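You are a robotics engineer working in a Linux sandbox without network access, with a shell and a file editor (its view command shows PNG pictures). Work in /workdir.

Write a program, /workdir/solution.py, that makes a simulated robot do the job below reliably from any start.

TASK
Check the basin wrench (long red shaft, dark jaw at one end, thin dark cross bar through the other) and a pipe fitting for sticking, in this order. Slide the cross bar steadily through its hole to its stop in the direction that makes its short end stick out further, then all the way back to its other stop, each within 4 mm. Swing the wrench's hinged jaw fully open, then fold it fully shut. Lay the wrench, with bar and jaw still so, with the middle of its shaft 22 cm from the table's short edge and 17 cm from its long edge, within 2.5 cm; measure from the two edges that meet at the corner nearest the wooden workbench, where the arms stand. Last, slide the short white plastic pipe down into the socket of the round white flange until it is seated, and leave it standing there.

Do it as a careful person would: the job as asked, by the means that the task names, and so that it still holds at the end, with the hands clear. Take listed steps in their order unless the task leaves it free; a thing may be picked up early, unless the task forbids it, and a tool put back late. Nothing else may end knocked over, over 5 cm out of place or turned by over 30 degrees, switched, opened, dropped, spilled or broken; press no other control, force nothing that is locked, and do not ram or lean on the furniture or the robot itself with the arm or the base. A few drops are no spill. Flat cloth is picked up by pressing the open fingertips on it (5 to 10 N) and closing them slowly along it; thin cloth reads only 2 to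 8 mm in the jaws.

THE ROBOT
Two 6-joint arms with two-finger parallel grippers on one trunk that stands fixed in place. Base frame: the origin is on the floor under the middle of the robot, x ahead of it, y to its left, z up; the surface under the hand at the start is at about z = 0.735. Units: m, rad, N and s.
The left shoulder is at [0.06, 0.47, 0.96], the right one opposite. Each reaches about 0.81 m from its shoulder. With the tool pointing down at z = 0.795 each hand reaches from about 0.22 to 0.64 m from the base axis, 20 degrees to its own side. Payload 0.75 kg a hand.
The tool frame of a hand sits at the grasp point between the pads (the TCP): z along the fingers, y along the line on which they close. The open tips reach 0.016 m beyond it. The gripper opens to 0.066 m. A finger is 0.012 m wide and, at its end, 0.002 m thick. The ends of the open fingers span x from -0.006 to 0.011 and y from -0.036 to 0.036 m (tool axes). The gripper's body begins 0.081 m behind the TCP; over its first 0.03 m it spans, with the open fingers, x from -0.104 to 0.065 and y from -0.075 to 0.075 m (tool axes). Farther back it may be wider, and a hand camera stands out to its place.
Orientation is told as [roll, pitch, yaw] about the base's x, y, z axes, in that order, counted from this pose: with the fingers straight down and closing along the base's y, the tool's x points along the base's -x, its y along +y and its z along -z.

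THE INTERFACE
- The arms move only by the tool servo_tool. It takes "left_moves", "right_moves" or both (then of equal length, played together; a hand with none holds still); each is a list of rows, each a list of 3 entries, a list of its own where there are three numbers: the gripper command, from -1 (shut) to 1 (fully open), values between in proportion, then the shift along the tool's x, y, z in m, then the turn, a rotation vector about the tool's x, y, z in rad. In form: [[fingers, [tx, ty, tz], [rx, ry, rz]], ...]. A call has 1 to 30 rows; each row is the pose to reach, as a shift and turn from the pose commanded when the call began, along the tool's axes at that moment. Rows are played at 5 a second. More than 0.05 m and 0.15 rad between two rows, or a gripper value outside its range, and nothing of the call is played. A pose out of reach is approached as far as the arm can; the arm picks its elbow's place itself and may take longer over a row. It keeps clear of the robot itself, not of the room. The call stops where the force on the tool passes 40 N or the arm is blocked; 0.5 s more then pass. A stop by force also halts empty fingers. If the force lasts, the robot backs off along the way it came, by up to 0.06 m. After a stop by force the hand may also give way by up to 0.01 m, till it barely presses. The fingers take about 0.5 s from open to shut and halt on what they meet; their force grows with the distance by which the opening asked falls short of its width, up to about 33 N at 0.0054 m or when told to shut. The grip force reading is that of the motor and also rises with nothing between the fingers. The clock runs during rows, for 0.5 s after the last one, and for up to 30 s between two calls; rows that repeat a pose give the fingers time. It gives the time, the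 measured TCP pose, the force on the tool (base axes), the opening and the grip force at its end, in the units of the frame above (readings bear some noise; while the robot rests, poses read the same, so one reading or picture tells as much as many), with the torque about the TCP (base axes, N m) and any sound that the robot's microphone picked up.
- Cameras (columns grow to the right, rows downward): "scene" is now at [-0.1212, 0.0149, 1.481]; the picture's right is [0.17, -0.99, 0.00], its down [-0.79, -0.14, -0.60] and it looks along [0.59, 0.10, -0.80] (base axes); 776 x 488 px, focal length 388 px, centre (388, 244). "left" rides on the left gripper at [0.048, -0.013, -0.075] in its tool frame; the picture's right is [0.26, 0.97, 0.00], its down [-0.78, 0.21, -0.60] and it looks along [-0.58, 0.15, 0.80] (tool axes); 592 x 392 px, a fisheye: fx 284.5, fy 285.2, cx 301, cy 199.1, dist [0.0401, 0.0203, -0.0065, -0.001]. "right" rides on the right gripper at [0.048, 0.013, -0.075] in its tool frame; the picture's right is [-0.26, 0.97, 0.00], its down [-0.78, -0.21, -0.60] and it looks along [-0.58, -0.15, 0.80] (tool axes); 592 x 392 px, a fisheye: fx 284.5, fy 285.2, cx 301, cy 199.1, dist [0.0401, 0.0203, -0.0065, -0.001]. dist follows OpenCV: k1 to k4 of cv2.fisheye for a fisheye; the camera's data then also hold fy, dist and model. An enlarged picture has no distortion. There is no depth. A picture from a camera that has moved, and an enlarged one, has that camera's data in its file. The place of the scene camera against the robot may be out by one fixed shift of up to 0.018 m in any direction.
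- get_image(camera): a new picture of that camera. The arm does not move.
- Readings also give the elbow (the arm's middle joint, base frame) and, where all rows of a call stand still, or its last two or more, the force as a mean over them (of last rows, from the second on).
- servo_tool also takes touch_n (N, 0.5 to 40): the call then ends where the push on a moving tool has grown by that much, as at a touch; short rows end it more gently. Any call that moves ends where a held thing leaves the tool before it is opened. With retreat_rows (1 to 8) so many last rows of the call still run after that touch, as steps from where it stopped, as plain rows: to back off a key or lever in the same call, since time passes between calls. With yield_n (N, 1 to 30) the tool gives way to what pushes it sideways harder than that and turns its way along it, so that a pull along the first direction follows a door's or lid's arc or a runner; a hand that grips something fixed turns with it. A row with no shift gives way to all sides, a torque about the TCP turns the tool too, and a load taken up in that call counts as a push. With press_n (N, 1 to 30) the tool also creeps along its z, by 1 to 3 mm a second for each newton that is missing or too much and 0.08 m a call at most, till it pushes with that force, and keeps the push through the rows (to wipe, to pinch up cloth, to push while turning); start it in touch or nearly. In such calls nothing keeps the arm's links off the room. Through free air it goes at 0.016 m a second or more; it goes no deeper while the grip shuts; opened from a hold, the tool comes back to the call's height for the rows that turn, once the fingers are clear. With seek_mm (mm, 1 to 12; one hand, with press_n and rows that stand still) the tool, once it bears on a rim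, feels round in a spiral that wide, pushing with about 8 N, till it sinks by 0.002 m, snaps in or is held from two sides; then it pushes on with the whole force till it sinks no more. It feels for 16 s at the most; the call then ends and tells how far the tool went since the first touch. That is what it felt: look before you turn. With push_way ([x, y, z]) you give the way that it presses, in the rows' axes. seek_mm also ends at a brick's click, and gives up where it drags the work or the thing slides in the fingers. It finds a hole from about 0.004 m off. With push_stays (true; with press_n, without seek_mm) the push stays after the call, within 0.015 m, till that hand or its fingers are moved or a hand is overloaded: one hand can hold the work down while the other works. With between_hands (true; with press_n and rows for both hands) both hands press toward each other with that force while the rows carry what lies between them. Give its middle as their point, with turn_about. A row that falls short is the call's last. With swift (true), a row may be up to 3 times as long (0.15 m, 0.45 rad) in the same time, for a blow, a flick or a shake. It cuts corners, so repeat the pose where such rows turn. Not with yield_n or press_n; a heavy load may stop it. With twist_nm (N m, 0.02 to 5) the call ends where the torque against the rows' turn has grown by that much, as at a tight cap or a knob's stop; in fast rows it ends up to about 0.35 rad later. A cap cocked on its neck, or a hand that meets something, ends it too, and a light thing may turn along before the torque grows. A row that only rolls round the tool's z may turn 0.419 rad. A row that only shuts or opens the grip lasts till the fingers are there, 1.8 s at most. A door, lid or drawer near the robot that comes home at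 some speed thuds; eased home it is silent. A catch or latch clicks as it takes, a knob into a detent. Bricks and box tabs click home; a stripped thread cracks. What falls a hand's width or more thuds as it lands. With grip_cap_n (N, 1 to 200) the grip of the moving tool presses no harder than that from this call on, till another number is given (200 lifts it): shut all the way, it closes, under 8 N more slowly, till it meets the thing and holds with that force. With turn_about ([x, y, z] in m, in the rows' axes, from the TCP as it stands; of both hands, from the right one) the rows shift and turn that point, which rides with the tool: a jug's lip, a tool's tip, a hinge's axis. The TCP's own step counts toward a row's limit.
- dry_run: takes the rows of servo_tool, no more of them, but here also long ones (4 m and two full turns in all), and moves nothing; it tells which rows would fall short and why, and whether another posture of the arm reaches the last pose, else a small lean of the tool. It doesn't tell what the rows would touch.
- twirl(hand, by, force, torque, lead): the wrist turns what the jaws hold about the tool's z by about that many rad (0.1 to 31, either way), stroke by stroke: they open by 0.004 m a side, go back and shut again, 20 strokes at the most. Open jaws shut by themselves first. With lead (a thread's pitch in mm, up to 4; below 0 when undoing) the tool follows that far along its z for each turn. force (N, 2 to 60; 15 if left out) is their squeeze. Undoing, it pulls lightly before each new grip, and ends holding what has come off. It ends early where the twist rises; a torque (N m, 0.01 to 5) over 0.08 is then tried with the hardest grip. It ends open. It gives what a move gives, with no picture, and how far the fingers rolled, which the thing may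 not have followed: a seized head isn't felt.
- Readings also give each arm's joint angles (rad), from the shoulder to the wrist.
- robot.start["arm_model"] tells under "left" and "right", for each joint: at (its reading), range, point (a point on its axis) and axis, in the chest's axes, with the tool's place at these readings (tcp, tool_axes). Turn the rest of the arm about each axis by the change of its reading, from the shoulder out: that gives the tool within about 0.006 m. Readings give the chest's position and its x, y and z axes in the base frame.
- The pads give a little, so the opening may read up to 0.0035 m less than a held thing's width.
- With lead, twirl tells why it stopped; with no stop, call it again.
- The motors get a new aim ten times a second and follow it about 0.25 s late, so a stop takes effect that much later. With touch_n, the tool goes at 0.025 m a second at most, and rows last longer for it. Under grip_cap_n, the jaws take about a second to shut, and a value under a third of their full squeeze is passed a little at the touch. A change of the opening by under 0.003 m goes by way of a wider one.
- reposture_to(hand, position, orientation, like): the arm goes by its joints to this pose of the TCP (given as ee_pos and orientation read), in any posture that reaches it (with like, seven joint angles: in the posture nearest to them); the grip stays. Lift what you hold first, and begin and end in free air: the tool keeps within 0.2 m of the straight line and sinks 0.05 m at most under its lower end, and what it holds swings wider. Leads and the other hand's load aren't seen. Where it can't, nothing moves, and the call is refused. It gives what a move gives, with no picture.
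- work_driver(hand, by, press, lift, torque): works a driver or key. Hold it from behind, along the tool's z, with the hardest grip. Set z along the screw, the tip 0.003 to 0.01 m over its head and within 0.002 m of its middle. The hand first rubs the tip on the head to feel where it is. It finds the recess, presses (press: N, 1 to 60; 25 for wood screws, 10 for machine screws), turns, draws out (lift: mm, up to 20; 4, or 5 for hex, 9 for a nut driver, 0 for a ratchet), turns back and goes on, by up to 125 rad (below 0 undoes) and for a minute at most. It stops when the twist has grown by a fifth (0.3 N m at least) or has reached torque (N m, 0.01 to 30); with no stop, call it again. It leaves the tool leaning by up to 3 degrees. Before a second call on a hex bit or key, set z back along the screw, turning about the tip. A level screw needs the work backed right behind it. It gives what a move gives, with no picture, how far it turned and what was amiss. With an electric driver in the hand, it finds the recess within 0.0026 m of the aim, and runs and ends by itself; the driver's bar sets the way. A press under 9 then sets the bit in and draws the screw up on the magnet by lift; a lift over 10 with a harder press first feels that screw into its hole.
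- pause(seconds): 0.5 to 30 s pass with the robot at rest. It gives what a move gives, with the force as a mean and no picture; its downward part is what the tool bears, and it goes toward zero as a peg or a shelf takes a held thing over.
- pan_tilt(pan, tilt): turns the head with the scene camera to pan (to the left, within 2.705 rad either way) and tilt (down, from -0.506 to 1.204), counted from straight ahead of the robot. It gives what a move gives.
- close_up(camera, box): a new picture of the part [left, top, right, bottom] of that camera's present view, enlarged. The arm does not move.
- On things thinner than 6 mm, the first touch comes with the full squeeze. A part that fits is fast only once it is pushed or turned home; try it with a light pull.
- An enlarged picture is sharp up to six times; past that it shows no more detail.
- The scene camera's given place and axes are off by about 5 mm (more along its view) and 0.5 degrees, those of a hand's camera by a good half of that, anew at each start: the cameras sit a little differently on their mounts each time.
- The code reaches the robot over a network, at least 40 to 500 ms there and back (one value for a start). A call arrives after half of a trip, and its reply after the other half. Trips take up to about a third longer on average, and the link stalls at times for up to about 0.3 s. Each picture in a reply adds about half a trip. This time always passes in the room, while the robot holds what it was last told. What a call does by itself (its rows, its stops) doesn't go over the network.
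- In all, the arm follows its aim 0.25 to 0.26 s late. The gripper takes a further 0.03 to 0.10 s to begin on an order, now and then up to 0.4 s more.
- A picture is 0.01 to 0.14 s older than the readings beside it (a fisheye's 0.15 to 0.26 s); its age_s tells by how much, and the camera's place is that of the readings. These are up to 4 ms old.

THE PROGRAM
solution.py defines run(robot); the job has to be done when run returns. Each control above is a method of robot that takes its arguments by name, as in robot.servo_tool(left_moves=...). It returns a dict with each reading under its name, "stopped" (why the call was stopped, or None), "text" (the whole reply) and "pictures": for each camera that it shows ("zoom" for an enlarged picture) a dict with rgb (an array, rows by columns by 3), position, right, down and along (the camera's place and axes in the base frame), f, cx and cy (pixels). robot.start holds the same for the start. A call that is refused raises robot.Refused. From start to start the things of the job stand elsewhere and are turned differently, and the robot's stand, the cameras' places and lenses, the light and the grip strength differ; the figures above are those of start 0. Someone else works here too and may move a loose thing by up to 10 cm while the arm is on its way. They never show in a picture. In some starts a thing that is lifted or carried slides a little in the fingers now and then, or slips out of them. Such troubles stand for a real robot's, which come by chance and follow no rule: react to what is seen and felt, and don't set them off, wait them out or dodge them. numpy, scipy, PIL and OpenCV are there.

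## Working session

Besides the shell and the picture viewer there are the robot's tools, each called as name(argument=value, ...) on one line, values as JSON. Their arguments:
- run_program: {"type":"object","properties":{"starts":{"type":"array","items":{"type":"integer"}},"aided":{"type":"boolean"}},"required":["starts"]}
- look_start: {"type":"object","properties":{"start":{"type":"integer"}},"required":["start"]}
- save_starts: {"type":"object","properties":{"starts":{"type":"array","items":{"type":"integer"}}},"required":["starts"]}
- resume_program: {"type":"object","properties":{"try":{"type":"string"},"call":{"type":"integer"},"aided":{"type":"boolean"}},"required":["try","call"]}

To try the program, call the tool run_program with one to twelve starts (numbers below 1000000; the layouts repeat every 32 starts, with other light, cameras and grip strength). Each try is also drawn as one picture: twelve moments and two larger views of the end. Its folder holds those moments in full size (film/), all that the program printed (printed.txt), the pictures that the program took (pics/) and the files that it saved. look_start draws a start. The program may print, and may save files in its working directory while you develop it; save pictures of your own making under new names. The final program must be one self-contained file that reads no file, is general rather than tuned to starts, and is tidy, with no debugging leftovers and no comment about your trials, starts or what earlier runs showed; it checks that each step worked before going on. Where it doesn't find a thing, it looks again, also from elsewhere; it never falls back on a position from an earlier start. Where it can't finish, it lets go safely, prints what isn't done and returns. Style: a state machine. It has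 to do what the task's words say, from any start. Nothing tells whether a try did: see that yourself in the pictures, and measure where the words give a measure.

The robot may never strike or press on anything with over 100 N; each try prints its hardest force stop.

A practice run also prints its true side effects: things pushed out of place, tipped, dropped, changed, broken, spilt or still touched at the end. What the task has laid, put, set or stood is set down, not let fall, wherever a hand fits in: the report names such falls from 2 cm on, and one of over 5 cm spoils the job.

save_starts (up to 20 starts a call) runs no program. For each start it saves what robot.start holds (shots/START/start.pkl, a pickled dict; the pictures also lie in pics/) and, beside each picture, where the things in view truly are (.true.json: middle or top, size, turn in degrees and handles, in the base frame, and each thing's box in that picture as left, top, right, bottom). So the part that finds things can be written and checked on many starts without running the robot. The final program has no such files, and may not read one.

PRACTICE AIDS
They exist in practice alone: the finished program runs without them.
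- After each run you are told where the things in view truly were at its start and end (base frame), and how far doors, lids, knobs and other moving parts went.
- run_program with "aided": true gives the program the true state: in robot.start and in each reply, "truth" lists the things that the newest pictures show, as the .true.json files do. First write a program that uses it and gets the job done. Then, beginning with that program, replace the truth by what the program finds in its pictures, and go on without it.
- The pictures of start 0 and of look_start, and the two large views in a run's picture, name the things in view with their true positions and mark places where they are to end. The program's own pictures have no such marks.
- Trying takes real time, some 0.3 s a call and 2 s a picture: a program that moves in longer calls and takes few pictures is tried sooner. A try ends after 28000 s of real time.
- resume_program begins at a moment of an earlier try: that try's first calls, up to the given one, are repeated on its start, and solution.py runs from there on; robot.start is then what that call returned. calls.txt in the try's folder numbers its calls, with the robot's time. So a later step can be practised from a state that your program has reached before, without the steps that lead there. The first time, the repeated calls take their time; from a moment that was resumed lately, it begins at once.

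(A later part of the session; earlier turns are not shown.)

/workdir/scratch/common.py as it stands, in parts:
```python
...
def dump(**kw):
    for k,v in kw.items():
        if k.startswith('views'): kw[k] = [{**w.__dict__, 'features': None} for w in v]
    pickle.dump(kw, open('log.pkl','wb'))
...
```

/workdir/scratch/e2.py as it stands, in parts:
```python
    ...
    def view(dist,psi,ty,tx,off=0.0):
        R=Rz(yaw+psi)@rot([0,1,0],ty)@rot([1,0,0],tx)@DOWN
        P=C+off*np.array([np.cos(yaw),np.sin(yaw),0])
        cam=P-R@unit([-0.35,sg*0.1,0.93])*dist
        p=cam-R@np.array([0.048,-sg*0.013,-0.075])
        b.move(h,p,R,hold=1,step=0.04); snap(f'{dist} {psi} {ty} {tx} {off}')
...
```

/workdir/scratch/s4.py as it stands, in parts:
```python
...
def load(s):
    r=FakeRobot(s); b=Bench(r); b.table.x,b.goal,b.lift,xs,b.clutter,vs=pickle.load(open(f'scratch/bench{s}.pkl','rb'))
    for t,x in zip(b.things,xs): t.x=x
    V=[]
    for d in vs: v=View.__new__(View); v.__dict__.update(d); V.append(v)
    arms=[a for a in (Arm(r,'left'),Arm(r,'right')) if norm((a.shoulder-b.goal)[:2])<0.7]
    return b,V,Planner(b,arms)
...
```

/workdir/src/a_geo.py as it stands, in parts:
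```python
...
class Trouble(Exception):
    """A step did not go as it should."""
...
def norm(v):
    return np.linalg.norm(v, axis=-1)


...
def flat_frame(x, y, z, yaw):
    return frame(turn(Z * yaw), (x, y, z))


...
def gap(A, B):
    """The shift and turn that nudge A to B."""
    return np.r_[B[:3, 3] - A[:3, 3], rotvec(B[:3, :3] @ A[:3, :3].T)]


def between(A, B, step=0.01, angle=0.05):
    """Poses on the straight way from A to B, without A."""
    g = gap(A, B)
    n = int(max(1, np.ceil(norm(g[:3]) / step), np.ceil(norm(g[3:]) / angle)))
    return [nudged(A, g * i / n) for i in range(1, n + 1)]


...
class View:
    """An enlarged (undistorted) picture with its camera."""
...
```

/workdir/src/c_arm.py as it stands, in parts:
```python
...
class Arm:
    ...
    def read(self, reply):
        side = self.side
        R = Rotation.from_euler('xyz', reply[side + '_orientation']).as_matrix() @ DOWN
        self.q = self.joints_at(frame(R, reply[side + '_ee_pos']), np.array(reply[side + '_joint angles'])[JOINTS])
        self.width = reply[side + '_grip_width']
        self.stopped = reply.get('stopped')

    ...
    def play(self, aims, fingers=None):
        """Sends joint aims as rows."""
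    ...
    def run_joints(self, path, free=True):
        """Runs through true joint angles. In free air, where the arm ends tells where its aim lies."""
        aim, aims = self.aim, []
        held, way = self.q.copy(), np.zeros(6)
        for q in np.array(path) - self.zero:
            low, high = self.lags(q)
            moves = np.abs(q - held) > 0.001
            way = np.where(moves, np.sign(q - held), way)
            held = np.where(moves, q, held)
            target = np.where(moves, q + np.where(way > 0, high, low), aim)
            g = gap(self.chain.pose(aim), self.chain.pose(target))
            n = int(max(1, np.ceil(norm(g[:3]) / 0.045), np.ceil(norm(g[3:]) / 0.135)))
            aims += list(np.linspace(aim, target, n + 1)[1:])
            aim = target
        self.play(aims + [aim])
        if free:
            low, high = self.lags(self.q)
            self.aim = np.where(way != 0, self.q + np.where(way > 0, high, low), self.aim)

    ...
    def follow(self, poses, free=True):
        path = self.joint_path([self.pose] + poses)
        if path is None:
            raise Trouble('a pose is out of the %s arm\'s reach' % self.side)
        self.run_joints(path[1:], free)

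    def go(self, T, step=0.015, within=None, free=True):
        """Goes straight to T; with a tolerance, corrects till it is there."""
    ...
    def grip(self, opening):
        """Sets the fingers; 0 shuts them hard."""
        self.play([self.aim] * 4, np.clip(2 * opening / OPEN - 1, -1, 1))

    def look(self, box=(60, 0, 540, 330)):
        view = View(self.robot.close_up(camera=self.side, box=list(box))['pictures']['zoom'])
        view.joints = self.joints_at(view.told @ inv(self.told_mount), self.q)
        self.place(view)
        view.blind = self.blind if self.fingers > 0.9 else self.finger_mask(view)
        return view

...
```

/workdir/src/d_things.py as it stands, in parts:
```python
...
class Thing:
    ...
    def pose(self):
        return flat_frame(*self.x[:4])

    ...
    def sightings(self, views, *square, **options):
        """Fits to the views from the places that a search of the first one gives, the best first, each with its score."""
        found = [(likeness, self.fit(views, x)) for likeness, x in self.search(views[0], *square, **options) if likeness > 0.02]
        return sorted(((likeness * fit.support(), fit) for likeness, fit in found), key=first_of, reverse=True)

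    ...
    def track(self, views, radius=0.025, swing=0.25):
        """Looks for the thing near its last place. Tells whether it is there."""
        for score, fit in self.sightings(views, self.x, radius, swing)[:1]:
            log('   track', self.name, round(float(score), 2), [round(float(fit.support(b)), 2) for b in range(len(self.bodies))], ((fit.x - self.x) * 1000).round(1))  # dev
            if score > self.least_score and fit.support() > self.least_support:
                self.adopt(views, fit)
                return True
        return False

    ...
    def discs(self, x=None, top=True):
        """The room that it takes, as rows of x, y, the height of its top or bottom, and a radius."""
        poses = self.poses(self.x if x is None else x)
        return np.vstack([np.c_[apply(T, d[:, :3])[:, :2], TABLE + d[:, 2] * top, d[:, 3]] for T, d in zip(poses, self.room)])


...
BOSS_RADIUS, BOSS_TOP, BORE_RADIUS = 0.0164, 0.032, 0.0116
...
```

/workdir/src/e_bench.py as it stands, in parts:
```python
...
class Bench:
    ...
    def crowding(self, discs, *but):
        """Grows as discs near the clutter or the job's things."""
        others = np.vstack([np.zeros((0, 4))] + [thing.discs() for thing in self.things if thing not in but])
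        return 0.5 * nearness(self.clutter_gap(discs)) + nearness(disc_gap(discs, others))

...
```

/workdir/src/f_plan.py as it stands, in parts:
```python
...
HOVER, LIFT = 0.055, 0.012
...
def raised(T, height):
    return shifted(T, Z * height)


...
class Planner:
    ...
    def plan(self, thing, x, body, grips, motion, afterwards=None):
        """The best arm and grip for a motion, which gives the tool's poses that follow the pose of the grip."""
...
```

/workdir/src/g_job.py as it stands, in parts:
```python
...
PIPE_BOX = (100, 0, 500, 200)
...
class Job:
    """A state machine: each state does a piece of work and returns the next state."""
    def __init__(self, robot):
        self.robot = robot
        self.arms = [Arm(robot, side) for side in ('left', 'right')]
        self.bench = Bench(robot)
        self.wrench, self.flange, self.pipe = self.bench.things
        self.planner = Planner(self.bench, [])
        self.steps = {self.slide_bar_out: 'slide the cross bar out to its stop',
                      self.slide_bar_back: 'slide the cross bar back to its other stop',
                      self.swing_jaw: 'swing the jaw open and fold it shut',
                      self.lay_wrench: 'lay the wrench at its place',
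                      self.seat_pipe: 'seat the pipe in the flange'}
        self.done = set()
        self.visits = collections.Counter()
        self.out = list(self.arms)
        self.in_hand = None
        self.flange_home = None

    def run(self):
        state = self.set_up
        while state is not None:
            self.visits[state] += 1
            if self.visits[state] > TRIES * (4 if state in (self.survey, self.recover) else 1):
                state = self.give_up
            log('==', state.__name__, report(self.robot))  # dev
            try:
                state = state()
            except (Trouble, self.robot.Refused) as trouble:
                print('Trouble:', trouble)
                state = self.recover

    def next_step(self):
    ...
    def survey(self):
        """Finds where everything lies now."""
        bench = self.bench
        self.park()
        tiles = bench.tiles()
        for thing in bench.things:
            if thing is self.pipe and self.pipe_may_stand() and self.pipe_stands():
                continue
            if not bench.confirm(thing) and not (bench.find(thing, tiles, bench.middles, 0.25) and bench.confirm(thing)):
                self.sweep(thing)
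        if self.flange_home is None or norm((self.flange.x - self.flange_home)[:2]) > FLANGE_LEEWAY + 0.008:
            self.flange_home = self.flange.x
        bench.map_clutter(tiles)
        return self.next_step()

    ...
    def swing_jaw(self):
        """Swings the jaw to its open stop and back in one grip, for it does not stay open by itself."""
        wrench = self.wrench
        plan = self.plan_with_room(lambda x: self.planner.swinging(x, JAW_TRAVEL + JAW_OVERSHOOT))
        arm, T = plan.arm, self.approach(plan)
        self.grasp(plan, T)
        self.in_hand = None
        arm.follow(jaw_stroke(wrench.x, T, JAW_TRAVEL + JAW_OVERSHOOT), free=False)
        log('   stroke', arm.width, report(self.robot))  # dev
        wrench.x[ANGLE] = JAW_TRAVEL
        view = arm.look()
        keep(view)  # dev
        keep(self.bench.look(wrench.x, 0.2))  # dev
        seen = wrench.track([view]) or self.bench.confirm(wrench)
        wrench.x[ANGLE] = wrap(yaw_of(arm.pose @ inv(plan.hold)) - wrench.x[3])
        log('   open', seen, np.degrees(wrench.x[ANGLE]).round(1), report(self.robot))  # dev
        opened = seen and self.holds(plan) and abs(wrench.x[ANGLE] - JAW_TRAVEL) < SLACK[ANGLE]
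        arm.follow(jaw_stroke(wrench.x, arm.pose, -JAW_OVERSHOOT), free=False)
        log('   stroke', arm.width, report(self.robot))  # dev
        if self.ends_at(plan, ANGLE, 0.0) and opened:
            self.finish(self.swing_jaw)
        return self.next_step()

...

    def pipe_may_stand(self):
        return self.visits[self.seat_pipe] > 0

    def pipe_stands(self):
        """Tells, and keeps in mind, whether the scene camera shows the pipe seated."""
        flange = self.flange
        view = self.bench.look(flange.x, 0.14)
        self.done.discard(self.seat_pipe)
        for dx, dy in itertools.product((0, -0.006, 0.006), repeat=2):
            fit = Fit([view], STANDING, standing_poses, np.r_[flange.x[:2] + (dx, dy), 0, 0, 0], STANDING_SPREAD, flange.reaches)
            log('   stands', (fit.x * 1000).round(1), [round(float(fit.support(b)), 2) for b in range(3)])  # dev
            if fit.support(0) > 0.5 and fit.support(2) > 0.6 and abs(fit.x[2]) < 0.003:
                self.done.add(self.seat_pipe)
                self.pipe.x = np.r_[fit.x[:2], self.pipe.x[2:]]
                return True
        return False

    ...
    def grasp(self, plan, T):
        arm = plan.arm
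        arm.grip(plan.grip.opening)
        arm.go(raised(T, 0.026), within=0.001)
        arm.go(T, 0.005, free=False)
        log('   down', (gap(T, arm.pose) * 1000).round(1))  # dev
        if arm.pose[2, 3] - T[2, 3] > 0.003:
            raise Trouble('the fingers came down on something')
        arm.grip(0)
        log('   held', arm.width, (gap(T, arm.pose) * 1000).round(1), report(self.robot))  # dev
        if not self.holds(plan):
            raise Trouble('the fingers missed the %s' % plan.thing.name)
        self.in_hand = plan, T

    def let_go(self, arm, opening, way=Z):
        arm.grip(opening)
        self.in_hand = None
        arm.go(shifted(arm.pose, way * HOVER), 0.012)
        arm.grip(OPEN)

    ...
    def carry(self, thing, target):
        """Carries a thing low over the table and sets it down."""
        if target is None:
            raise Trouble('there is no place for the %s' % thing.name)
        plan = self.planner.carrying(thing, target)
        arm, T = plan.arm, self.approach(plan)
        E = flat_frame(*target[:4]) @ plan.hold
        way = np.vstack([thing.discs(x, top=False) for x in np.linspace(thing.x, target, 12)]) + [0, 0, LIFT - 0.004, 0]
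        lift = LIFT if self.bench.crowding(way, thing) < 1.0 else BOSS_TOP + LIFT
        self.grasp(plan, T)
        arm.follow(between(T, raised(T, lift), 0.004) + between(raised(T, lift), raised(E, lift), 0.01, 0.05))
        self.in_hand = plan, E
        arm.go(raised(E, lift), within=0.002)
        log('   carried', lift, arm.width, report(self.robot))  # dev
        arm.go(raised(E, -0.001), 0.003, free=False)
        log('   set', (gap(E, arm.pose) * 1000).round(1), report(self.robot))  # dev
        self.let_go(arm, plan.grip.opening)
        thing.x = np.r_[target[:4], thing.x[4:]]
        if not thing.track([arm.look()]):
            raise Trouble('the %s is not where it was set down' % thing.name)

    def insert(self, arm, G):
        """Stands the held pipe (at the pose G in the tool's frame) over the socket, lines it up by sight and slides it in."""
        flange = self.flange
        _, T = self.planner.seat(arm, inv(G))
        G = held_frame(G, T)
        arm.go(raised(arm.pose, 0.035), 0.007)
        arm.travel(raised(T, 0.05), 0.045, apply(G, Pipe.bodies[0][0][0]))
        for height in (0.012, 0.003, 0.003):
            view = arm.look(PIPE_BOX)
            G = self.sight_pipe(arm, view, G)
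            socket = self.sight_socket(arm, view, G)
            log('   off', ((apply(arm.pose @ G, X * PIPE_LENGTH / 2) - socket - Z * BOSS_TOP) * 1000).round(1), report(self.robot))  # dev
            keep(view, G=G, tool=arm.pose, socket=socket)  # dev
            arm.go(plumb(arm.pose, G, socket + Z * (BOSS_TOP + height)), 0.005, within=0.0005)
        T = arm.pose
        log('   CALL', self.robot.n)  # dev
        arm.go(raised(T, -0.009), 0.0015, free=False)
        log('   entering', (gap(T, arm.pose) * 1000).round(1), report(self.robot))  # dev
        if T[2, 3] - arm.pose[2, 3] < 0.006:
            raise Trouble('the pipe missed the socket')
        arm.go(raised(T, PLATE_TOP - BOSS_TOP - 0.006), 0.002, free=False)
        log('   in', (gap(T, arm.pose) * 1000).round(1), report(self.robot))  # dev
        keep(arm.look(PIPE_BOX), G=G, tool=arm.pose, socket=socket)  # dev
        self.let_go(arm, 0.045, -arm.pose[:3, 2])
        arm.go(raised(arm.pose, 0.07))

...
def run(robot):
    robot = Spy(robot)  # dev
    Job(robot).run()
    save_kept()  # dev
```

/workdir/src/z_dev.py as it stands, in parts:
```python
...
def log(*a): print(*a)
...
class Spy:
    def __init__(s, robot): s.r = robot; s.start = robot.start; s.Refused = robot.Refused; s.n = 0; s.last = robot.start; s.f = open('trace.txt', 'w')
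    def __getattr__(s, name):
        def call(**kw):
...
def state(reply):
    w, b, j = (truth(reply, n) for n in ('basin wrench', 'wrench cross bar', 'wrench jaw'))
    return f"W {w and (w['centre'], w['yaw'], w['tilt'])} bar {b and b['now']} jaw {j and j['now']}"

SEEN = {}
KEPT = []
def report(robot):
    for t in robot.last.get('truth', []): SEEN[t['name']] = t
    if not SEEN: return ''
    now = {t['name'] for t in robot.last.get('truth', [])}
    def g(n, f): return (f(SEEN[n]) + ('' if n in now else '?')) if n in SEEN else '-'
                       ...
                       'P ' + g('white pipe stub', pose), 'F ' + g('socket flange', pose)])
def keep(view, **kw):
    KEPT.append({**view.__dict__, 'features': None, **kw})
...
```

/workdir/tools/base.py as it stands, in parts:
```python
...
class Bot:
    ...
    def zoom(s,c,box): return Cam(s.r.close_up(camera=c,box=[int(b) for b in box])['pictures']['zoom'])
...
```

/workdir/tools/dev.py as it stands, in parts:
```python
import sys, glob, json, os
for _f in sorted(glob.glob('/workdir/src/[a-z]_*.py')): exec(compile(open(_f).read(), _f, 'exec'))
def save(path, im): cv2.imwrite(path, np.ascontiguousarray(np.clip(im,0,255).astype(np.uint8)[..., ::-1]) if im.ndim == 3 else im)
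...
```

View /workdir/scratch/o.png

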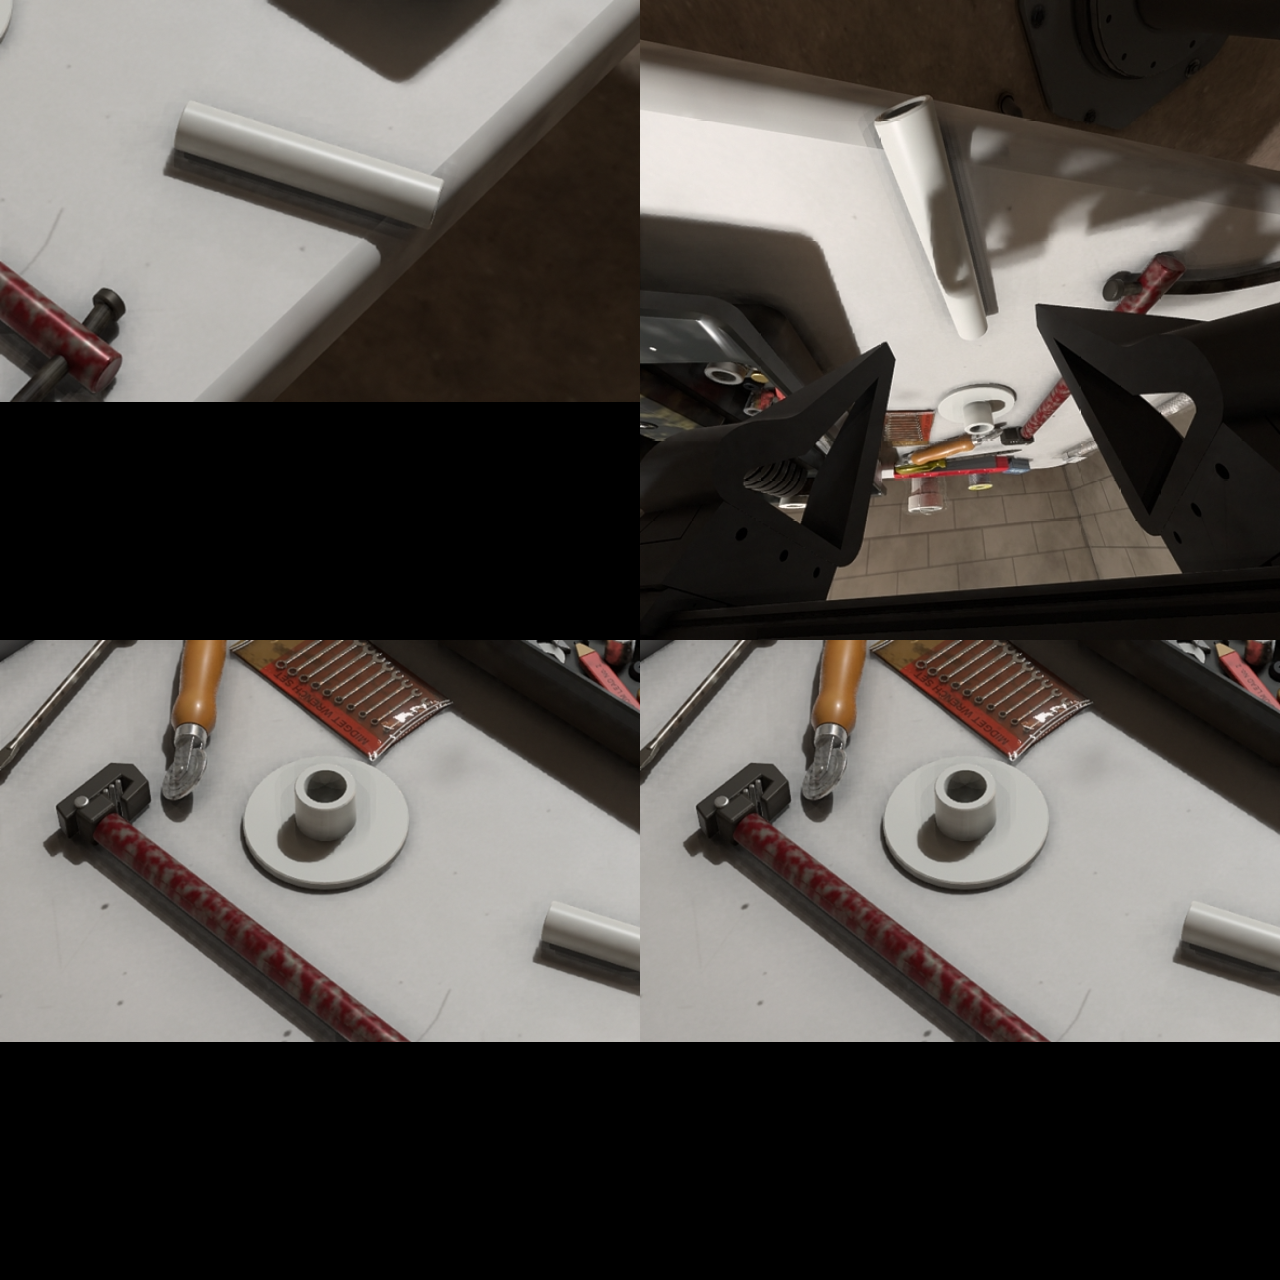

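```bash
cd /workdir; python3 - <<'EOF'
p='src/z_dev.py'
s=open(p).read()
s=s[:s.index('def keep(')]+'''def meta(view):
    d = {k: v for k, v in view.__dict__.items() if k not in ('rgb', 'features', 'blind')}
    d['blind'] = None if view.blind is None else np.packbits(view.blind)
    d['sum'] = int(view.rgb.astype(np.int64).sum())
    return d
def keep(kind, views, **kw):
    KEPT.append({'kind': kind, 'views': [meta(v) for v in views], 'truth': copy.deepcopy(SEEN), **copy.deepcopy(kw)})
def save_kept():
    pickle.dump(KEPT, open('log.pkl', 'wb'))
'''
s=s.replace("s.last = r\n","s.last = r; report(s)\n")
open(p,'w').write(s)
p='src/d_things.py'
s=open(p).read()
s=s.replace('''Tells whether it is there."""
''','''Tells whether it is there."""
        keep('track', views, name=self.name, x=self.x, radius=radius)  # dev
''')
open(p,'w').write(s)
p='src/g_job.py'
s=open(p).read()
s=s.replace("        keep(view)  # dev\n        keep(self.bench.look(wrench.x, 0.2))  # dev\n","")
s=s.replace("        view = arm.look()\n        seen = wrench.track([view]) or","        seen = wrench.track([arm.look()]) or")
s=s.replace("keep(view, G=G, tool=arm.pose, socket=socket)","keep('insert', [view], G=G, tool=arm.pose, socket=socket, mount=arm.mount)")
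s=s.replace("keep(arm.look(PIPE_BOX), G=G, tool=arm.pose, socket=socket)","keep('seated', [arm.look(PIPE_BOX)], G=G, tool=arm.pose, socket=socket, mount=arm.mount)")
s=s.replace("        self.done.discard(self.seat_pipe)\n","        keep('stands', [view], x=flange.x)  # dev\n        self.done.discard(self.seat_pipe)\n")
s=s.replace("    Job(robot).run()\n    save_kept()  # dev","    Job(robot).run()")
s=s.replace("            try:\n                state = state()\n","            try:\n                state = state()\n                save_kept()  # dev\n")
s=s.replace("                print('Trouble:', trouble)\n                state = self.recover","                print('Trouble:', trouble)\n                save_kept()  # dev\n                state = self.recover")
open(p,'w').write(s)
p='src/c_arm.py'
s=open(p).read()
s=s.replace("        self.play(aims + [aim])\n","        before = self.q, self.aim  # dev\n        self.play(aims + [aim])\n        keep('move', [], side=self.side, q0=before[0], aim0=before[1], aims=np.array(aims), path=np.array(path) - self.zero, q=self.q, way=way, free=free, width=self.width)  # dev\n")
open(p,'w').write(s)
EOF
cat >> tools/dev.py <<'EOF'

_PICS = {}
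def records(run, kind=None, name=None):
    """Kept records of a run, with their views loaded."""
    run = glob.glob(f'/workdir/runs/{run}*')[0]
    out = []
    if run not in _PICS:
        _PICS[run] = [(p, json.load(open(p[:-4] + '.json'))) for p in sorted(glob.glob(run + '/pics/*zoom.png'))]
    for r in pickle.load(open(run + '/log.pkl', 'rb')):
        if (kind and r['kind'] != kind) or (name and r.get('name') != name): continue
        views = []
        for m in r['views']:
            v = View.__new__(View); v.__dict__.update(m); v.features = None; v.rgb = None
            for p, j in _PICS[run]:
                if abs(j['f'] - m['f']) < 0.2 and norm(np.array(j['position']) - m['told'][:3, 3]) < 0.0003 and norm(np.array(j['along']) - m['told'][:3, 2]) < 0.002:
                    rgb = cv2.imread(p)[..., ::-1].copy()
                    if int(rgb.astype(np.int64).sum()) == m['sum']: v.rgb, v.path = rgb, p; break
            if v.rgb is None: continue
            if m['blind'] is not None: v.blind = np.unpackbits(m['blind'])[:v.rgb[..., 0].size].reshape(v.rgb.shape[:2]) > 0
            views.append(v)
        out.append({**r, 'views': views, 'run': os.path.basename(run)})
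    return out
EOF
df -h /workdir | tail -1; du -sh runs; cat runs/021_start25/pics/192_zoom.json
```

```text
/dev/vda        252G  2.4G   79G   3% /
758M	runs
{"position": [0.3847, -0.1912, 0.8586], "right": [-0.8052, 0.5874, 0.0809], "down": [0.3832, 0.4115, 0.8269], "along": [0.4525, 0.6968, -0.5565], "f": 227.7, "cx": 297.8, "cy": 347.1, "age_s": 0.171}
```

```bash
cd /workdir; cat >> src/z_dev.py <<'EOF'
import os
class Pk(pickle.Pickler):
    def persistent_id(s, o):
        if isinstance(o, Spy): return 'robot'
        if isinstance(o, type) and globals().get(o.__name__) is o and o.__module__ == Job.__module__: return 'c:' + o.__name__
class Unpk(pickle.Unpickler):
    def persistent_load(s, p): return s.robot if p == 'robot' else globals()[p[2:]]
def checkpoint(job, name, **kw):
    if 'truth' not in job.robot.start or name in ('set_up', 'calibrate', 'recover'): return
    job.bench.whole.features = None
    with open('ck_%03d_%s.pkl' % (job.robot.n, name), 'wb') as f:
        Pk(f).dump({'job': job, 'name': name, 'n': job.robot.n, 'start': job.robot.start, 'seen': SEEN, **kw})
def restore(robot, path):
    u = Unpk(open(path, 'rb')); u.robot = robot; D = u.load()
    robot.n, robot.start = D['n'], D['start']; SEEN.update(D['seen'])
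    return D
EOF
python3 - <<'EOF'
p='/workdir/src/g_job.py'
s=open(p).read()
s=s.replace('''    def run(self):
        state = self.set_up
        while''','''    def run(self):
        self.run_from(self.set_up)  # dev

    def run_from(self, state):  # dev
        state = self.set_up  # final
        while''')
s=s.replace("            self.visits[state] += 1\n","            checkpoint(self, state.__name__)  # dev\n            self.visits[state] += 1\n")
s=s.replace("        log('   CALL', self.robot.n)  # dev\n","        checkpoint(self, 'descent', arm=arm, G=G, socket=socket)  # dev\n")
s=s.replace("        self.run_from(self.set_up)  # dev\n\n    def run_from","        self.run_from(self.set_up)  # dev\n    def run_from")
open(p,'w').write(s)
EOF
cat > tools/build.sh <<'EOF'
#!/bin/bash
# usage: build.sh [extra.py]   |   build.sh final   |   build.sh resume runs/NNN/ck_x.pkl
cd /workdir
if [ "$1" = final ]; then cat src/[a-y]_*.py | grep -v '# dev$' | sed 's/  # final$//' > solution.py
elif [ "$1" = resume ]; then cat src/[a-z]_*.py | grep -v '# final$' > solution.py
cat >> solution.py <<EOT
def run(robot):
    D = restore(Spy(robot), '/workdir/$2')
    D['job'].run_from(getattr(D['job'], D['name']))
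EOT
else cat src/[a-z]_*.py $1 | grep -v '# final$' > solution.py; fi
python3 -m py_compile solution.py
EOF
sed -i "s/exec(compile(open(_f).read(), _f, 'exec'))/exec(compile(''.join('\\\\n' if l.endswith('# final\\\\n') else l for l in open(_f)), _f, 'exec'))/" tools/dev.py; head -2 tools/dev.py
```

```text
import sys, glob, json, os
for _f in sorted(glob.glob('/workdir/src/[a-z]_*.py')): exec(compile(''.join('\n' if l.endswith('# final\n') else l for l in open(_f)), _f, 'exec'))
```

```bash
cd /workdir; python3 - <<'EOF'
p='/workdir/src/g_job.py'
s=open(p).read()
old=s[s.index("        arm.go(raised(T, 0.026), within=0.001)"):s.index("        arm.grip(0)\n")]
new='''        arm.go(raised(T, 0.03))
        for height in (0.02, 0.01, 0):
            arm.go(raised(T, height), 0.005, free=height > 0)
            log('   down', (gap(raised(T, height), arm.pose) * 1000).round(1))  # dev
            if arm.pose[2, 3] - T[2, 3] > height + 0.004:
                raise Trouble('the fingers came down on something')
'''
s=s.replace(old,new)
old=s[s.index("        E = flat_frame(*target[:4]) @ plan.hold\n"):s.index("        log('   set'")]
new='''        way = np.vstack([thing.discs(x, top=False) for x in np.linspace(thing.x, target, 12)]) + [0, 0, LIFT - 0.004, 0]
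        lift = LIFT if self.bench.crowding(way, thing) < 1.0 else BOSS_TOP + LIFT
        self.grasp(plan, T)
        E = raised(flat_frame(*target[:4]) @ plan.hold, arm.pose[2, 3] - T[2, 3])
        arm.follow(between(T, raised(T, lift), 0.004) + between(raised(T, lift), raised(E, lift), 0.01, 0.05))
        self.in_hand = plan, E
        log('   carried', lift, arm.width, report(self.robot))  # dev
        arm.go(raised(E, 0.006), 0.004)
        arm.go(raised(E, -0.0015), 0.0025, free=False)
'''
s=s.replace(old,new)
s=s.replace('''    def pipe_may_stand(self):
        return self.visits[self.seat_pipe] > 0

''','')
s=s.replace("self.pipe_may_stand()","self.pipe_may_stand")
s=s.replace("        self.flange_home = None\n","        self.flange_home = None\n        self.pipe_may_stand = False\n",1)
s=s.replace("        self.let_go(arm, 0.045,","        self.pipe_may_stand = True\n        self.let_go(arm, 0.045,")
open(p,'w').write(s)
p='/workdir/src/d_things.py'
s=open(p).read()
s=s.replace('''        for score, fit in self.sightings(views, self.x, radius, swing)[:1]:
''','''        found = self.sightings(views, self.x, radius, swing) + self.sightings(views, self.x, 0.005, 0.03, count=1)
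        for score, fit in sorted(found, key=first_of, reverse=True)[:1]:
''')
open(p,'w').write(s)
EOF
tools/build.sh
```

```text
(no output)
```

run_program(starts=[25,0,9], aided=true)

```text
start 25: the program ran to its end; ended at 847 s after 397 calls; force stops 0; side effects: none; picture: runs/022_start25/film.png
truly, at the start (base frame, m): wrench cross bar middle [0.267, 0.055, 0.744], slid to 0.008 (shut 0.0, open 0.03); wrench jaw middle [0.486, 0.222, 0.746], turned to 0.2 degrees (shut 0.0, open 60.0); basin wrench middle [0.377, 0.127, 0.745], turned 46.0 degrees; white pipe stub middle [0.403, -0.055, 0.746], turned 77.0 degrees; socket flange middle [0.511, 0.026, 0.751], turned -45.0 degrees; bagged supply tube middle [0.379, 0.251, 0.745], turned 43.0 degrees; large roller wheel middle [0.537, 0.104, 0.747], turned to 0.7 degrees (shut 0.0, open 360.0); rubber eraser block middle [0.552, -0.177, 0.747], turned 35.0 degrees; brad box middle [0.604, 0.317, 0.746], turned 108.0 degrees; square key middle [0.58, -0.175, 0.742], turned -56.0 degrees; carpenter pencil middle [0.604, -0.139, 0.741], turned 27.0 degrees; rubber stopper middle [0.574, -0.202, 0.746], turned 45.0 degrees; midget wrench pouch middle [0.622, 0.021, 0.738], turned 44.0 degrees; steel coupler middle [0.604, -0.177, 0.744], turned 45.0 degrees; rubber washer middle [0.623, -0.156, 0.74], turned 45.0 degrees; large socket middle [0.636, -0.143, 0.748], turned 45.0 degrees
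truly, at the end (base frame, m): wrench cross bar middle [0.302, -0.014, 0.744], slid to 0.0007 (shut 0.0, open 0.03); wrench jaw middle [0.527, 0.147, 0.746], turned to 0.0 degrees (shut 0.0, open 60.0); basin wrench middle [0.418, 0.052, 0.745], turned 46.0 degrees; folding table top [0.778, -0.141, 0.735], turned -45.0 degrees; white pipe stub middle [0.512, 0.03, 0.796], turned -10.0 degrees; socket flange middle [0.512, 0.03, 0.751], turned -45.0 degrees; bagged supply tube middle [0.379, 0.251, 0.745], turned 43.0 degrees
truly, parts that move: wrench cross bar slides from 0 (shut) to 30 (open) mm: 8 at the start, -0 to 30 on the way, 0.7 at the end; wrench jaw turns from 0 (shut) to 60 (open) degrees: 0.2 at the start, -0 to 60 on the way, 0 at the end; large roller wheel turns from 0 (shut) to 360 (open) degrees: 0.7 at the start, 0.7 to 0.7 on the way, 0.7 at the end; small roller wheel turns from 0 (shut) to 360 (open) degrees: 0.4 at the start, 0.4 to 0.4 on the way, 0.4 at the end; left tool box latch turns from 0 (shut) to 100 (open) degrees: 84 at the start, 84 to 84 on the way, 84 at the end
9,26,751 y-45 t0
   pipe [ 0.2 -0.1  0.  -3.4 -0.3] 0.96
   socket [ 6.5  8.5 -0.4  0. ] [0.1, 0.78]
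   off [-6.8 -8.4  3.1] W 418,52,745 y46 t0 | 0.0007 | 0.0 | P 509,29,824 y-136 t90 | F 509,26,751 y-45 t0
   entering [ 0.1  2.7 -1.8  7.  -7.7  3.3] W 418,52,745 y46 t0 | 0.0007 | 0.0 | P 516,39,822 y-164 t90 | F 509,26,751 y-45 t0
Trouble: the pipe missed the socket
== recover W 418,52,745 y46 t0 | 0.0007 | 0.0 | P 516,39,822 y-164 t90 | F 509,26,751 y-45 t0
== survey W 418,52,745 y46 t0 | 0.0007 | 0.0 | P 490,-96,745 y72 t54 | F 509,26,751 y-45 t0
   track basin wrench 0.5 [0.67, 0.86, 0.88] [ 0.  -0.   0.   0.  -0.   0.6]
   parts [0.67, 0.86, 0.88] [ 0.1  0.1  0.   0.9  0.3 10.9] slide -0.0 jaw 0.7
   track flange 0.67 [0.93, 0.9] [-6.9 -9.6  0.   0. ]
   track white pipe 0.46 [0.79] [ -2.7   2.1   0.  -60.3]
== seat_pipe W 418,52,745 y46 t0 | 0.0007 | 0.0 | P 490,-96,745 y72 t54 | F 509,26,751 y-45 t0
plan white pipe 0 1.15 right [ 35.  45.  89.  42.  26. -68.]
   track white pipe 0.3 [0.84] [ 4.4 -1.7  0.  49.8]
   track white pipe 0.26 [0.89] [0.5 0.3 0.  1. ]
   down [ 2.3  0.6  1.4 -1.1 -1.1 -7. ]
   down [-1.2 -1.1 -1.2  4.1 -2.1 -4.7]
   down [ 1.8  1.   1.7  1.7 -3.1  4.2]
   held 0.02 [ 2.1  1.1  1.6  1.2 -4.7  3.2] W 418,52,745 y46 t0 | 0.0007 | 0.0 | P 492,-97,746 y72 t57 | F 509,26,751 y-45 t0
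   pipe [-1.8  0.5 -1.1  7.2  3.2] 0.98
   socket [0.9 1.5 0.2 0. ] [0.6, 0.79]
   off [ 3.2 -1.1 27.8] W 418,52,745 y46 t0 | 0.0007 | 0.0 | P 512,28,850 y18 t90 | F 509,26,751 y-45 t0
   pipe [ 0.  -0.1 -0.  -0.1 -1.1] 0.98
   socket [-0.1 -0.   0.1  0. ] [0.6, 0.88]
   off [ 0.1  0.4 12.9] W 418,52,745 y46 t0 | 0.0007 | 0.0 | P 510,29,834 y167 t90 | F 509,26,751 y-45 t0
   pipe [-0.  -0.   0.1 -0.7 -1. ] 0.97
   socket [-0.2  0.   0.4  0. ] [0.53, 0.82]
   off [-0.   0.6  2.6] W 418,52,745 y46 t0 | 0.0007 | 0.0 | P 510,29,825 y158 t90 | F 509,26,751 y-45 t0
   entering [ 0.5  1.6 -7.8  4.5 -1.9  5.8] W 418,52,745 y46 t0 | 0.0007 | 0.0 | P 511,30,817 y151 t90 | F 511,30,751 y-45 t0
   in [  1.3   1.1 -29.    2.4 -10.6   5. ] W 418,52,745 y46 t0 | 0.0007 | 0.0 | P 512,29,796 y101 t90 | F 512,30,751 y-45 t0
== check_all W 418,52,745 y46 t0 | 0.0007 | 0.0 | P 512,30,796 y-10 t90 | F 512,30,751 y-45 t0
   stands [512.   36.4  -0.2   5.7   5. ] [0.88, 0.85, 0.96]
   track basin wrench 0.5 [0.67, 0.86, 0.88] [ 0.  -0.   0.  -0.  -0.  -0.3]
   parts [0.67, 0.86, 0.88] [ 0.1  0.1  0.   0.9  0.3 10.9] slide -0.1 jaw 0.9
off goal [ 4.4 11.5]
The job is done.

start 0: the program ran to its end; ended at 995 s after 438 calls; force stops 2, the hardest at 40 N; side effects: none; picture: runs/022_start0/film.png
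truly, at the start (base frame, m): wrench cross bar middle [0.262, -0.024, 0.744], slid to 0.008 (shut 0.0, open 0.03); wrench jaw middle [0.481, 0.143, 0.746], turned to 0.2 degrees (shut 0.0, open 60.0); basin wrench middle [0.373, 0.048, 0.745], turned 46.0 degrees; white pipe stub middle [0.425, -0.033, 0.746], turned -32.0 degrees; socket flange middle [0.511, 0.026, 0.751], turned -45.0 degrees; bagged supply tube middle [0.379, 0.251, 0.745], turned 43.0 degrees; large roller wheel middle [0.537, 0.104, 0.747], turned to 0.7 degrees (shut 0.0, open 360.0); rubber eraser block middle [0.552, -0.177, 0.747], turned 35.0 degrees; square key middle [0.58, -0.175, 0.742], turned -56.0 degrees; rubber stopper middle [0.574, -0.202, 0.746], turned 45.0 degrees; brass slug middle [0.6, -0.157, 0.741], turned 45.0 degrees; carpenter pencil middle [0.604, -0.139, 0.741], turned 27.0 degrees; steel coupler middle [0.604, -0.177, 0.744], turned 45.0 degrees; brad box middle [0.604, 0.317, 0.746], turned 108.0 degrees; rubber washer middle [0.623, -0.156, 0.74], turned 45.0 degrees; spline roller middle [0.625, 0.099, 0.747], turned -3.0 degrees
truly, at the end (base frame, m): wrench cross bar middle [0.42, -0.088, 0.744], slid to 0.0005 (shut 0.0, open 0.03); wrench jaw middle [0.38, 0.185, 0.746], turned to 0.2 degrees (shut 0.0, open 60.0); basin wrench middle [0.414, 0.045, 0.745], turned 109.0 degrees; white pipe stub middle [0.516, 0.028, 0.796], turned -119.0 degrees; socket flange middle [0.516, 0.029, 0.751], turned -45.0 degrees; bagged supply tube middle [0.373, 0.258, 0.745], turned 40.0 degrees
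truly, parts that move: wrench cross bar slides from 0 (shut) to 30 (open) mm: 8 at the start, 0.5 to 29.4 on the way, 0.5 at the end; wrench jaw turns from 0 (shut) to 60 (open) degrees: 0.2 at the start, -0 to 60 on the way, 0.2 at the end; large roller wheel turns from 0 (shut) to 360 (open) degrees: 0.7 at the start, 0.7 to 0.7 on the way, 0.7 at the end; small roller wheel turns from 0 (shut) to 360 (open) degrees: 0.4 at the start, 0.4 to 0.4 on the way, 0.4 at the end; left tool box latch turns from 0 (shut) to 100 (open) degrees: 84 at the start, 84 to 84 on the way, 84 at the end
05 | 0.2 | P 516,29,835 y163 t89 | F 515,29,751 y-45 t0
   pipe [ 0.   0.1 -0.   0.1  2.3] 0.96
   socket [0.  0.1 1.  0. ] [0.6, 0.87]
   off [ 0.9 -1.   3.3] W 414,45,745 y109 t0 | 0.0005 | 0.2 | P 516,28,826 y158 t90 | F 515,29,751 y-45 t0
   entering [ 0.1 -1.4 -4.6 -8.7  2.7 -0.5] W 414,45,745 y109 t0 | 0.0005 | 0.2 | P 515,27,822 y-109 t90 | F 515,29,751 y-45 t0
Trouble: the pipe missed the socket
== recover W 414,45,745 y109 t0 | 0.0005 | 0.2 | P 515,27,822 y-109 t90 | F 515,29,751 y-45 t0
== survey W 414,45,745 y109 t0 | 0.0005 | 0.2 | P 495,-34,745 y-45 t54 | F 515,29,751 y-45 t0
   track basin wrench 0.32 [0.56, 0.65, 0.45] [  -2.     5.8    0.     2.1   -3.4 -214.5]
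   parts [0.6, 0.65, 0.21] [ 0.1  0.1  0.   1.3  0.4 12.3] slide -3.5 jaw 19.6
   track flange 0.63 [0.92, 0.9] [1.5 2.3 0.  0. ]
   track white pipe 0.42 [0.87] [-0.4 -0.2  0.  -5.8]
== seat_pipe W 414,45,745 y109 t0 | 0.0005 | 0.2 | P 495,-34,745 y-45 t54 | F 515,29,751 y-45 t0
plan white pipe 0 2.81 left [47. 60. 55. 12. 33. -3.]
   track white pipe 0.46 [0.84] [-0.4 -0.8  0.   1.8]
   down [ 0.2  0.5 -0.1 -1.   2.6  3.2]
   down [ 0.5 -1.  -0.4 -1.8 -1.7 -1.7]
   down [-0.1 -0.6  1.6 -3.8 -6.6  0.9]
   held 0.0201 [-1.7  0.4 -1.1  6.4 -2.  -0.6] W 414,45,745 y109 t0 | 0.0005 | 0.2 | P 494,-34,745 y-45 t55 | F 515,30,751 y-45 t0
   pipe [ 1.7 -0.1  0.9 -5.8 -0.5] 0.98
   socket [-1.7 -2.6  0.7  0. ] [0.6, 0.88]
   off [ 0.4  1.5 23. ] W 414,45,745 y109 t0 | 0.0005 | 0.2 | P 515,31,845 y-155 t90 | F 515,30,751 y-45 t0
   pipe [ 0.   0.1  0.1 -0.9  2. ] 0.97
   socket [-0.   0.5  0.7  0. ] [0.6, 0.88]
   off [-2.  -1.1 11.2] W 414,45,745 y109 t0 | 0.0005 | 0.2 | P 513,28,834 y-178 t89 | F 515,30,751 y-45 t0
   pipe [-0.4  0.2 -0.3  9.3  4.1] 0.97
   socket [-0.2 -0.   0.4  0. ] [0.56, 0.83]
   off [ 0.3 -0.6  3.4] W 414,45,745 y109 t0 | 0.0005 | 0.2 | P 515,29,825 y-115 t90 | F 515,30,751 y-45 t0
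   entering [ 0.2 -0.5 -9.  -0.6 -4.2 -0.8] W 414,45,745 y109 t0 | 0.0005 | 0.2 | P 517,29,817 y68 t90 | F 517,29,751 y-45 t0
   in [ -0.7  -0.8 -29.8  -1.8  -2.1  -0.5] W 414,45,745 y109 t0 | 0.0005 | 0.2 | P 516,28,796 y78 t90 | F 516,29,751 y-45 t0
== check_all W 414,45,745 y109 t0 | 0.0005 | 0.2 | P 516,28,796 y-119 t90 | F 516,29,751 y-45 t0
   stands [513.7  37.2  -0.1   9.9   2.5] [0.89, 0.82, 0.97]
   track basin wrench 0.39 [0.64, 0.77, 0.69] [ 2.3 -6.2  0.  -0.4 -0.7 10.8]
   parts [0.62, 0.92, 0.68] [0.1 0.1 0.  1.1 0.4 8.3] slide 0.5 jaw -1.0
off goal [0.  5.2]
The job is done.

start 9: the program ran to its end; ended at 832 s after 410 calls; force stops 2, the hardest at 40 N; side effects: emery strip tipped; spline roller was pushed out of place; emery strip was pushed out of place; picture: runs/022_start9/film.png
truly, at the start (base frame, m): wrench cross bar middle [0.279, 0.003, 0.744], slid to 0.008 (shut 0.0, open 0.03); wrench jaw middle [0.498, 0.17, 0.746], turned to 0.2 degrees (shut 0.0, open 60.0); basin wrench middle [0.39, 0.075, 0.745], turned 46.0 degrees; white pipe stub middle [0.387, -0.086, 0.746], turned -31.0 degrees; socket flange middle [0.495, -0.028, 0.751], turned 36.0 degrees; bagged supply tube middle [0.379, 0.251, 0.745], turned 43.0 degrees; brad box middle [0.604, 0.317, 0.746], turned 108.0 degrees; solder spool middle [0.681, 0.29, 0.756], turned 5.0 degrees; large roller wheel middle [0.537, 0.104, 0.747], turned to 0.7 degrees (shut 0.0, open 360.0); rubber eraser block middle [0.552, -0.177, 0.747], turned 35.0 degrees; torpedo level middle [0.683, 0.198, 0.747], turned 136.0 degrees; square key middle [0.58, -0.175, 0.742], turned -56.0 degrees; rubber stopper middle [0.574, -0.202, 0.746], turned 45.0 degrees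; spline roller middle [0.625, 0.099, 0.747], turned -3.0 degrees; carpenter pencil middle [0.604, -0.139, 0.741], turned 27.0 degrees; brass slug middle [0.6, -0.157, 0.741], turned 45.0 degrees
truly, at the end (base frame, m): wrench cross bar middle [0.279, 0.036, 0.744], slid to 0.0022 (shut 0.0, open 0.03); wrench jaw middle [0.554, 0.062, 0.746], turned to 0.2 degrees (shut 0.0, open 60.0); basin wrench middle [0.412, 0.036, 0.745], turned 16.0 degrees; white pipe stub middle [0.498, -0.015, 0.796], turned 103.0 degrees; socket flange middle [0.498, -0.015, 0.751], turned 37.0 degrees; bagged supply tube middle [0.379, 0.251, 0.745], turned 43.0 degrees
truly, parts that move: wrench cross bar slides from 0 (shut) to 30 (open) mm: 8 at the start, -0 to 29.9 on the way, 2.2 at the end; wrench jaw turns from 0 (shut) to 60 (open) degrees: 0.2 at the start, -0 to 60 on the way, 0.2 at the end; large roller wheel turns from 0 (shut) to 360 (open) degrees: 0.7 at the start, -10 to 0.7 on the way, -10 at the end; small roller wheel turns from 0 (shut) to 360 (open) degrees: 0.4 at the start, -33.2 to 0.4 on the way, -33.2 at the end; left tool box latch turns from 0 (shut) to 100 (open) degrees: 84 at the start, 84 to 84 on the way, 84 at the end
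] W 412,36,745 y16 t0 | 0.0022 | 0.2 | P 496,-19,828 y132 t90 | F 496,-22,751 y36 t0
   entering [ 0.8 -0.8 -7.7 -1.3 -9.1 -1.8] W 412,36,745 y16 t0 | 0.0022 | 0.2 | P 496,-22,818 y94 t90 | F 496,-22,751 y36 t0
Trouble: the right arm was stopped: stopped in row 14 (right hand): the force on the tool passed its limit at 40 N (the readings are from after the stop); the commanded pose is now the measured one
== recover W 412,36,745 y16 t0 | 0.0022 | 0.2 | P 497,-17,815 y25 t91 | F 498,-17,751 y37 t0
== survey W 412,36,745 y16 t0 | 0.0022 | 0.2 | P 393,-80,746 y-31 t0 | F 498,-16,751 y37 t0
   track basin wrench 0.32 [0.6, 0.88, 0.73] [-0.  -0.   0.  -0.1  0.   0.4]
   parts [0.6, 0.88, 0.73] [ 0.1  0.1  0.   0.9  0.2 14.3] slide 1.7 jaw 0.6
   track flange 0.63 [0.93, 0.87] [2.7 4.1 0.  0. ]
   track white pipe 0.44 [0.82] [  3.1  -1.3   0.  -13.8]
== seat_pipe W 412,36,745 y16 t0 | 0.0022 | 0.2 | P 393,-80,746 y-31 t0 | F 498,-16,751 y37 t0
plan white pipe 0 0.68 right [  40.   48.   76.   26.   57. -125.]
   track white pipe 0.39 [0.92] [-0.3  2.5  0.   2. ]
   down [ 0.3  0.5  0.7  0.1 -1.9  3.1]
   down [-1.5  0.  -1.1  1.3 -0.1  2.1]
   down [-0.8  0.1  1.1 -0.3 -0.9  2.1]
   held 0.0198 [ 0.7  0.9  1.1  1.4 -6.   0.7] W 412,36,745 y16 t0 | 0.0022 | 0.2 | P 395,-78,746 y-31 t0 | F 498,-16,751 y37 t0
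   pipe [ 0.1  0.6 -2.9 20.   6.1] 0.99
   socket [-0.8  2.1 -1.1  0. ] [0.54, 0.93]
   off [ 2.8 -0.4 23.1] W 412,36,745 y16 t0 | 0.0022 | 0.2 | P 500,-16,847 y-61 t90 | F 498,-16,751 y37 t0
   pipe [ 0.7 -0.1 -0.5 -8.9  1.9] 0.9
   socket [-0.2 -0.  -1.7  0. ] [0.68, 0.87]
   off [ 0.3 -1.5 11.9] W 412,36,745 y16 t0 | 0.0022 | 0.2 | P 498,-16,835 y-2 t89 | F 498,-16,751 y37 t0
   pipe [-0.8  0.1  0.6  9.4 -1.5] 0.95
   socket [ 0.1  0.2 -1.6  0. ] [0.49, 0.83]
   off [-0.3  1.8  7.3] W 412,36,745 y16 t0 | 0.0022 | 0.2 | P 497,-14,830 y-57 t90 | F 498,-16,751 y37 t0
   entering [-0.  -0.4 -9.4 -4.  -0.3 -4.1] W 412,36,745 y16 t0 | 0.0022 | 0.2 | P 499,-15,818 y-25 t90 | F 498,-15,751 y37 t0
   in [  0.1  -0.8 -31.1  -5.5  -1.   -5.1] W 412,36,745 y16 t0 | 0.0022 | 0.2 | P 499,-15,796 y-24 t90 | F 498,-15,751 y37 t0
== check_all W 412,36,745 y16 t0 | 0.0022 | 0.2 | P 498,-15,796 y103 t90 | F 498,-15,751 y37 t0
   stands [496.3 -14.4   0.5   3.9   7.7] [0.93, 0.83, 0.98]
   track basin wrench 0.32 [0.6, 0.88, 0.74] [ 0.  -0.   0.   0.1 -0.1 -1.4]
   parts [0.6, 0.88, 0.74] [ 0.1  0.1  0.   0.9  0.2 14.3] slide 1.6 jaw 0.5
off goal [-0.3 -5.6]
The job is done.
```

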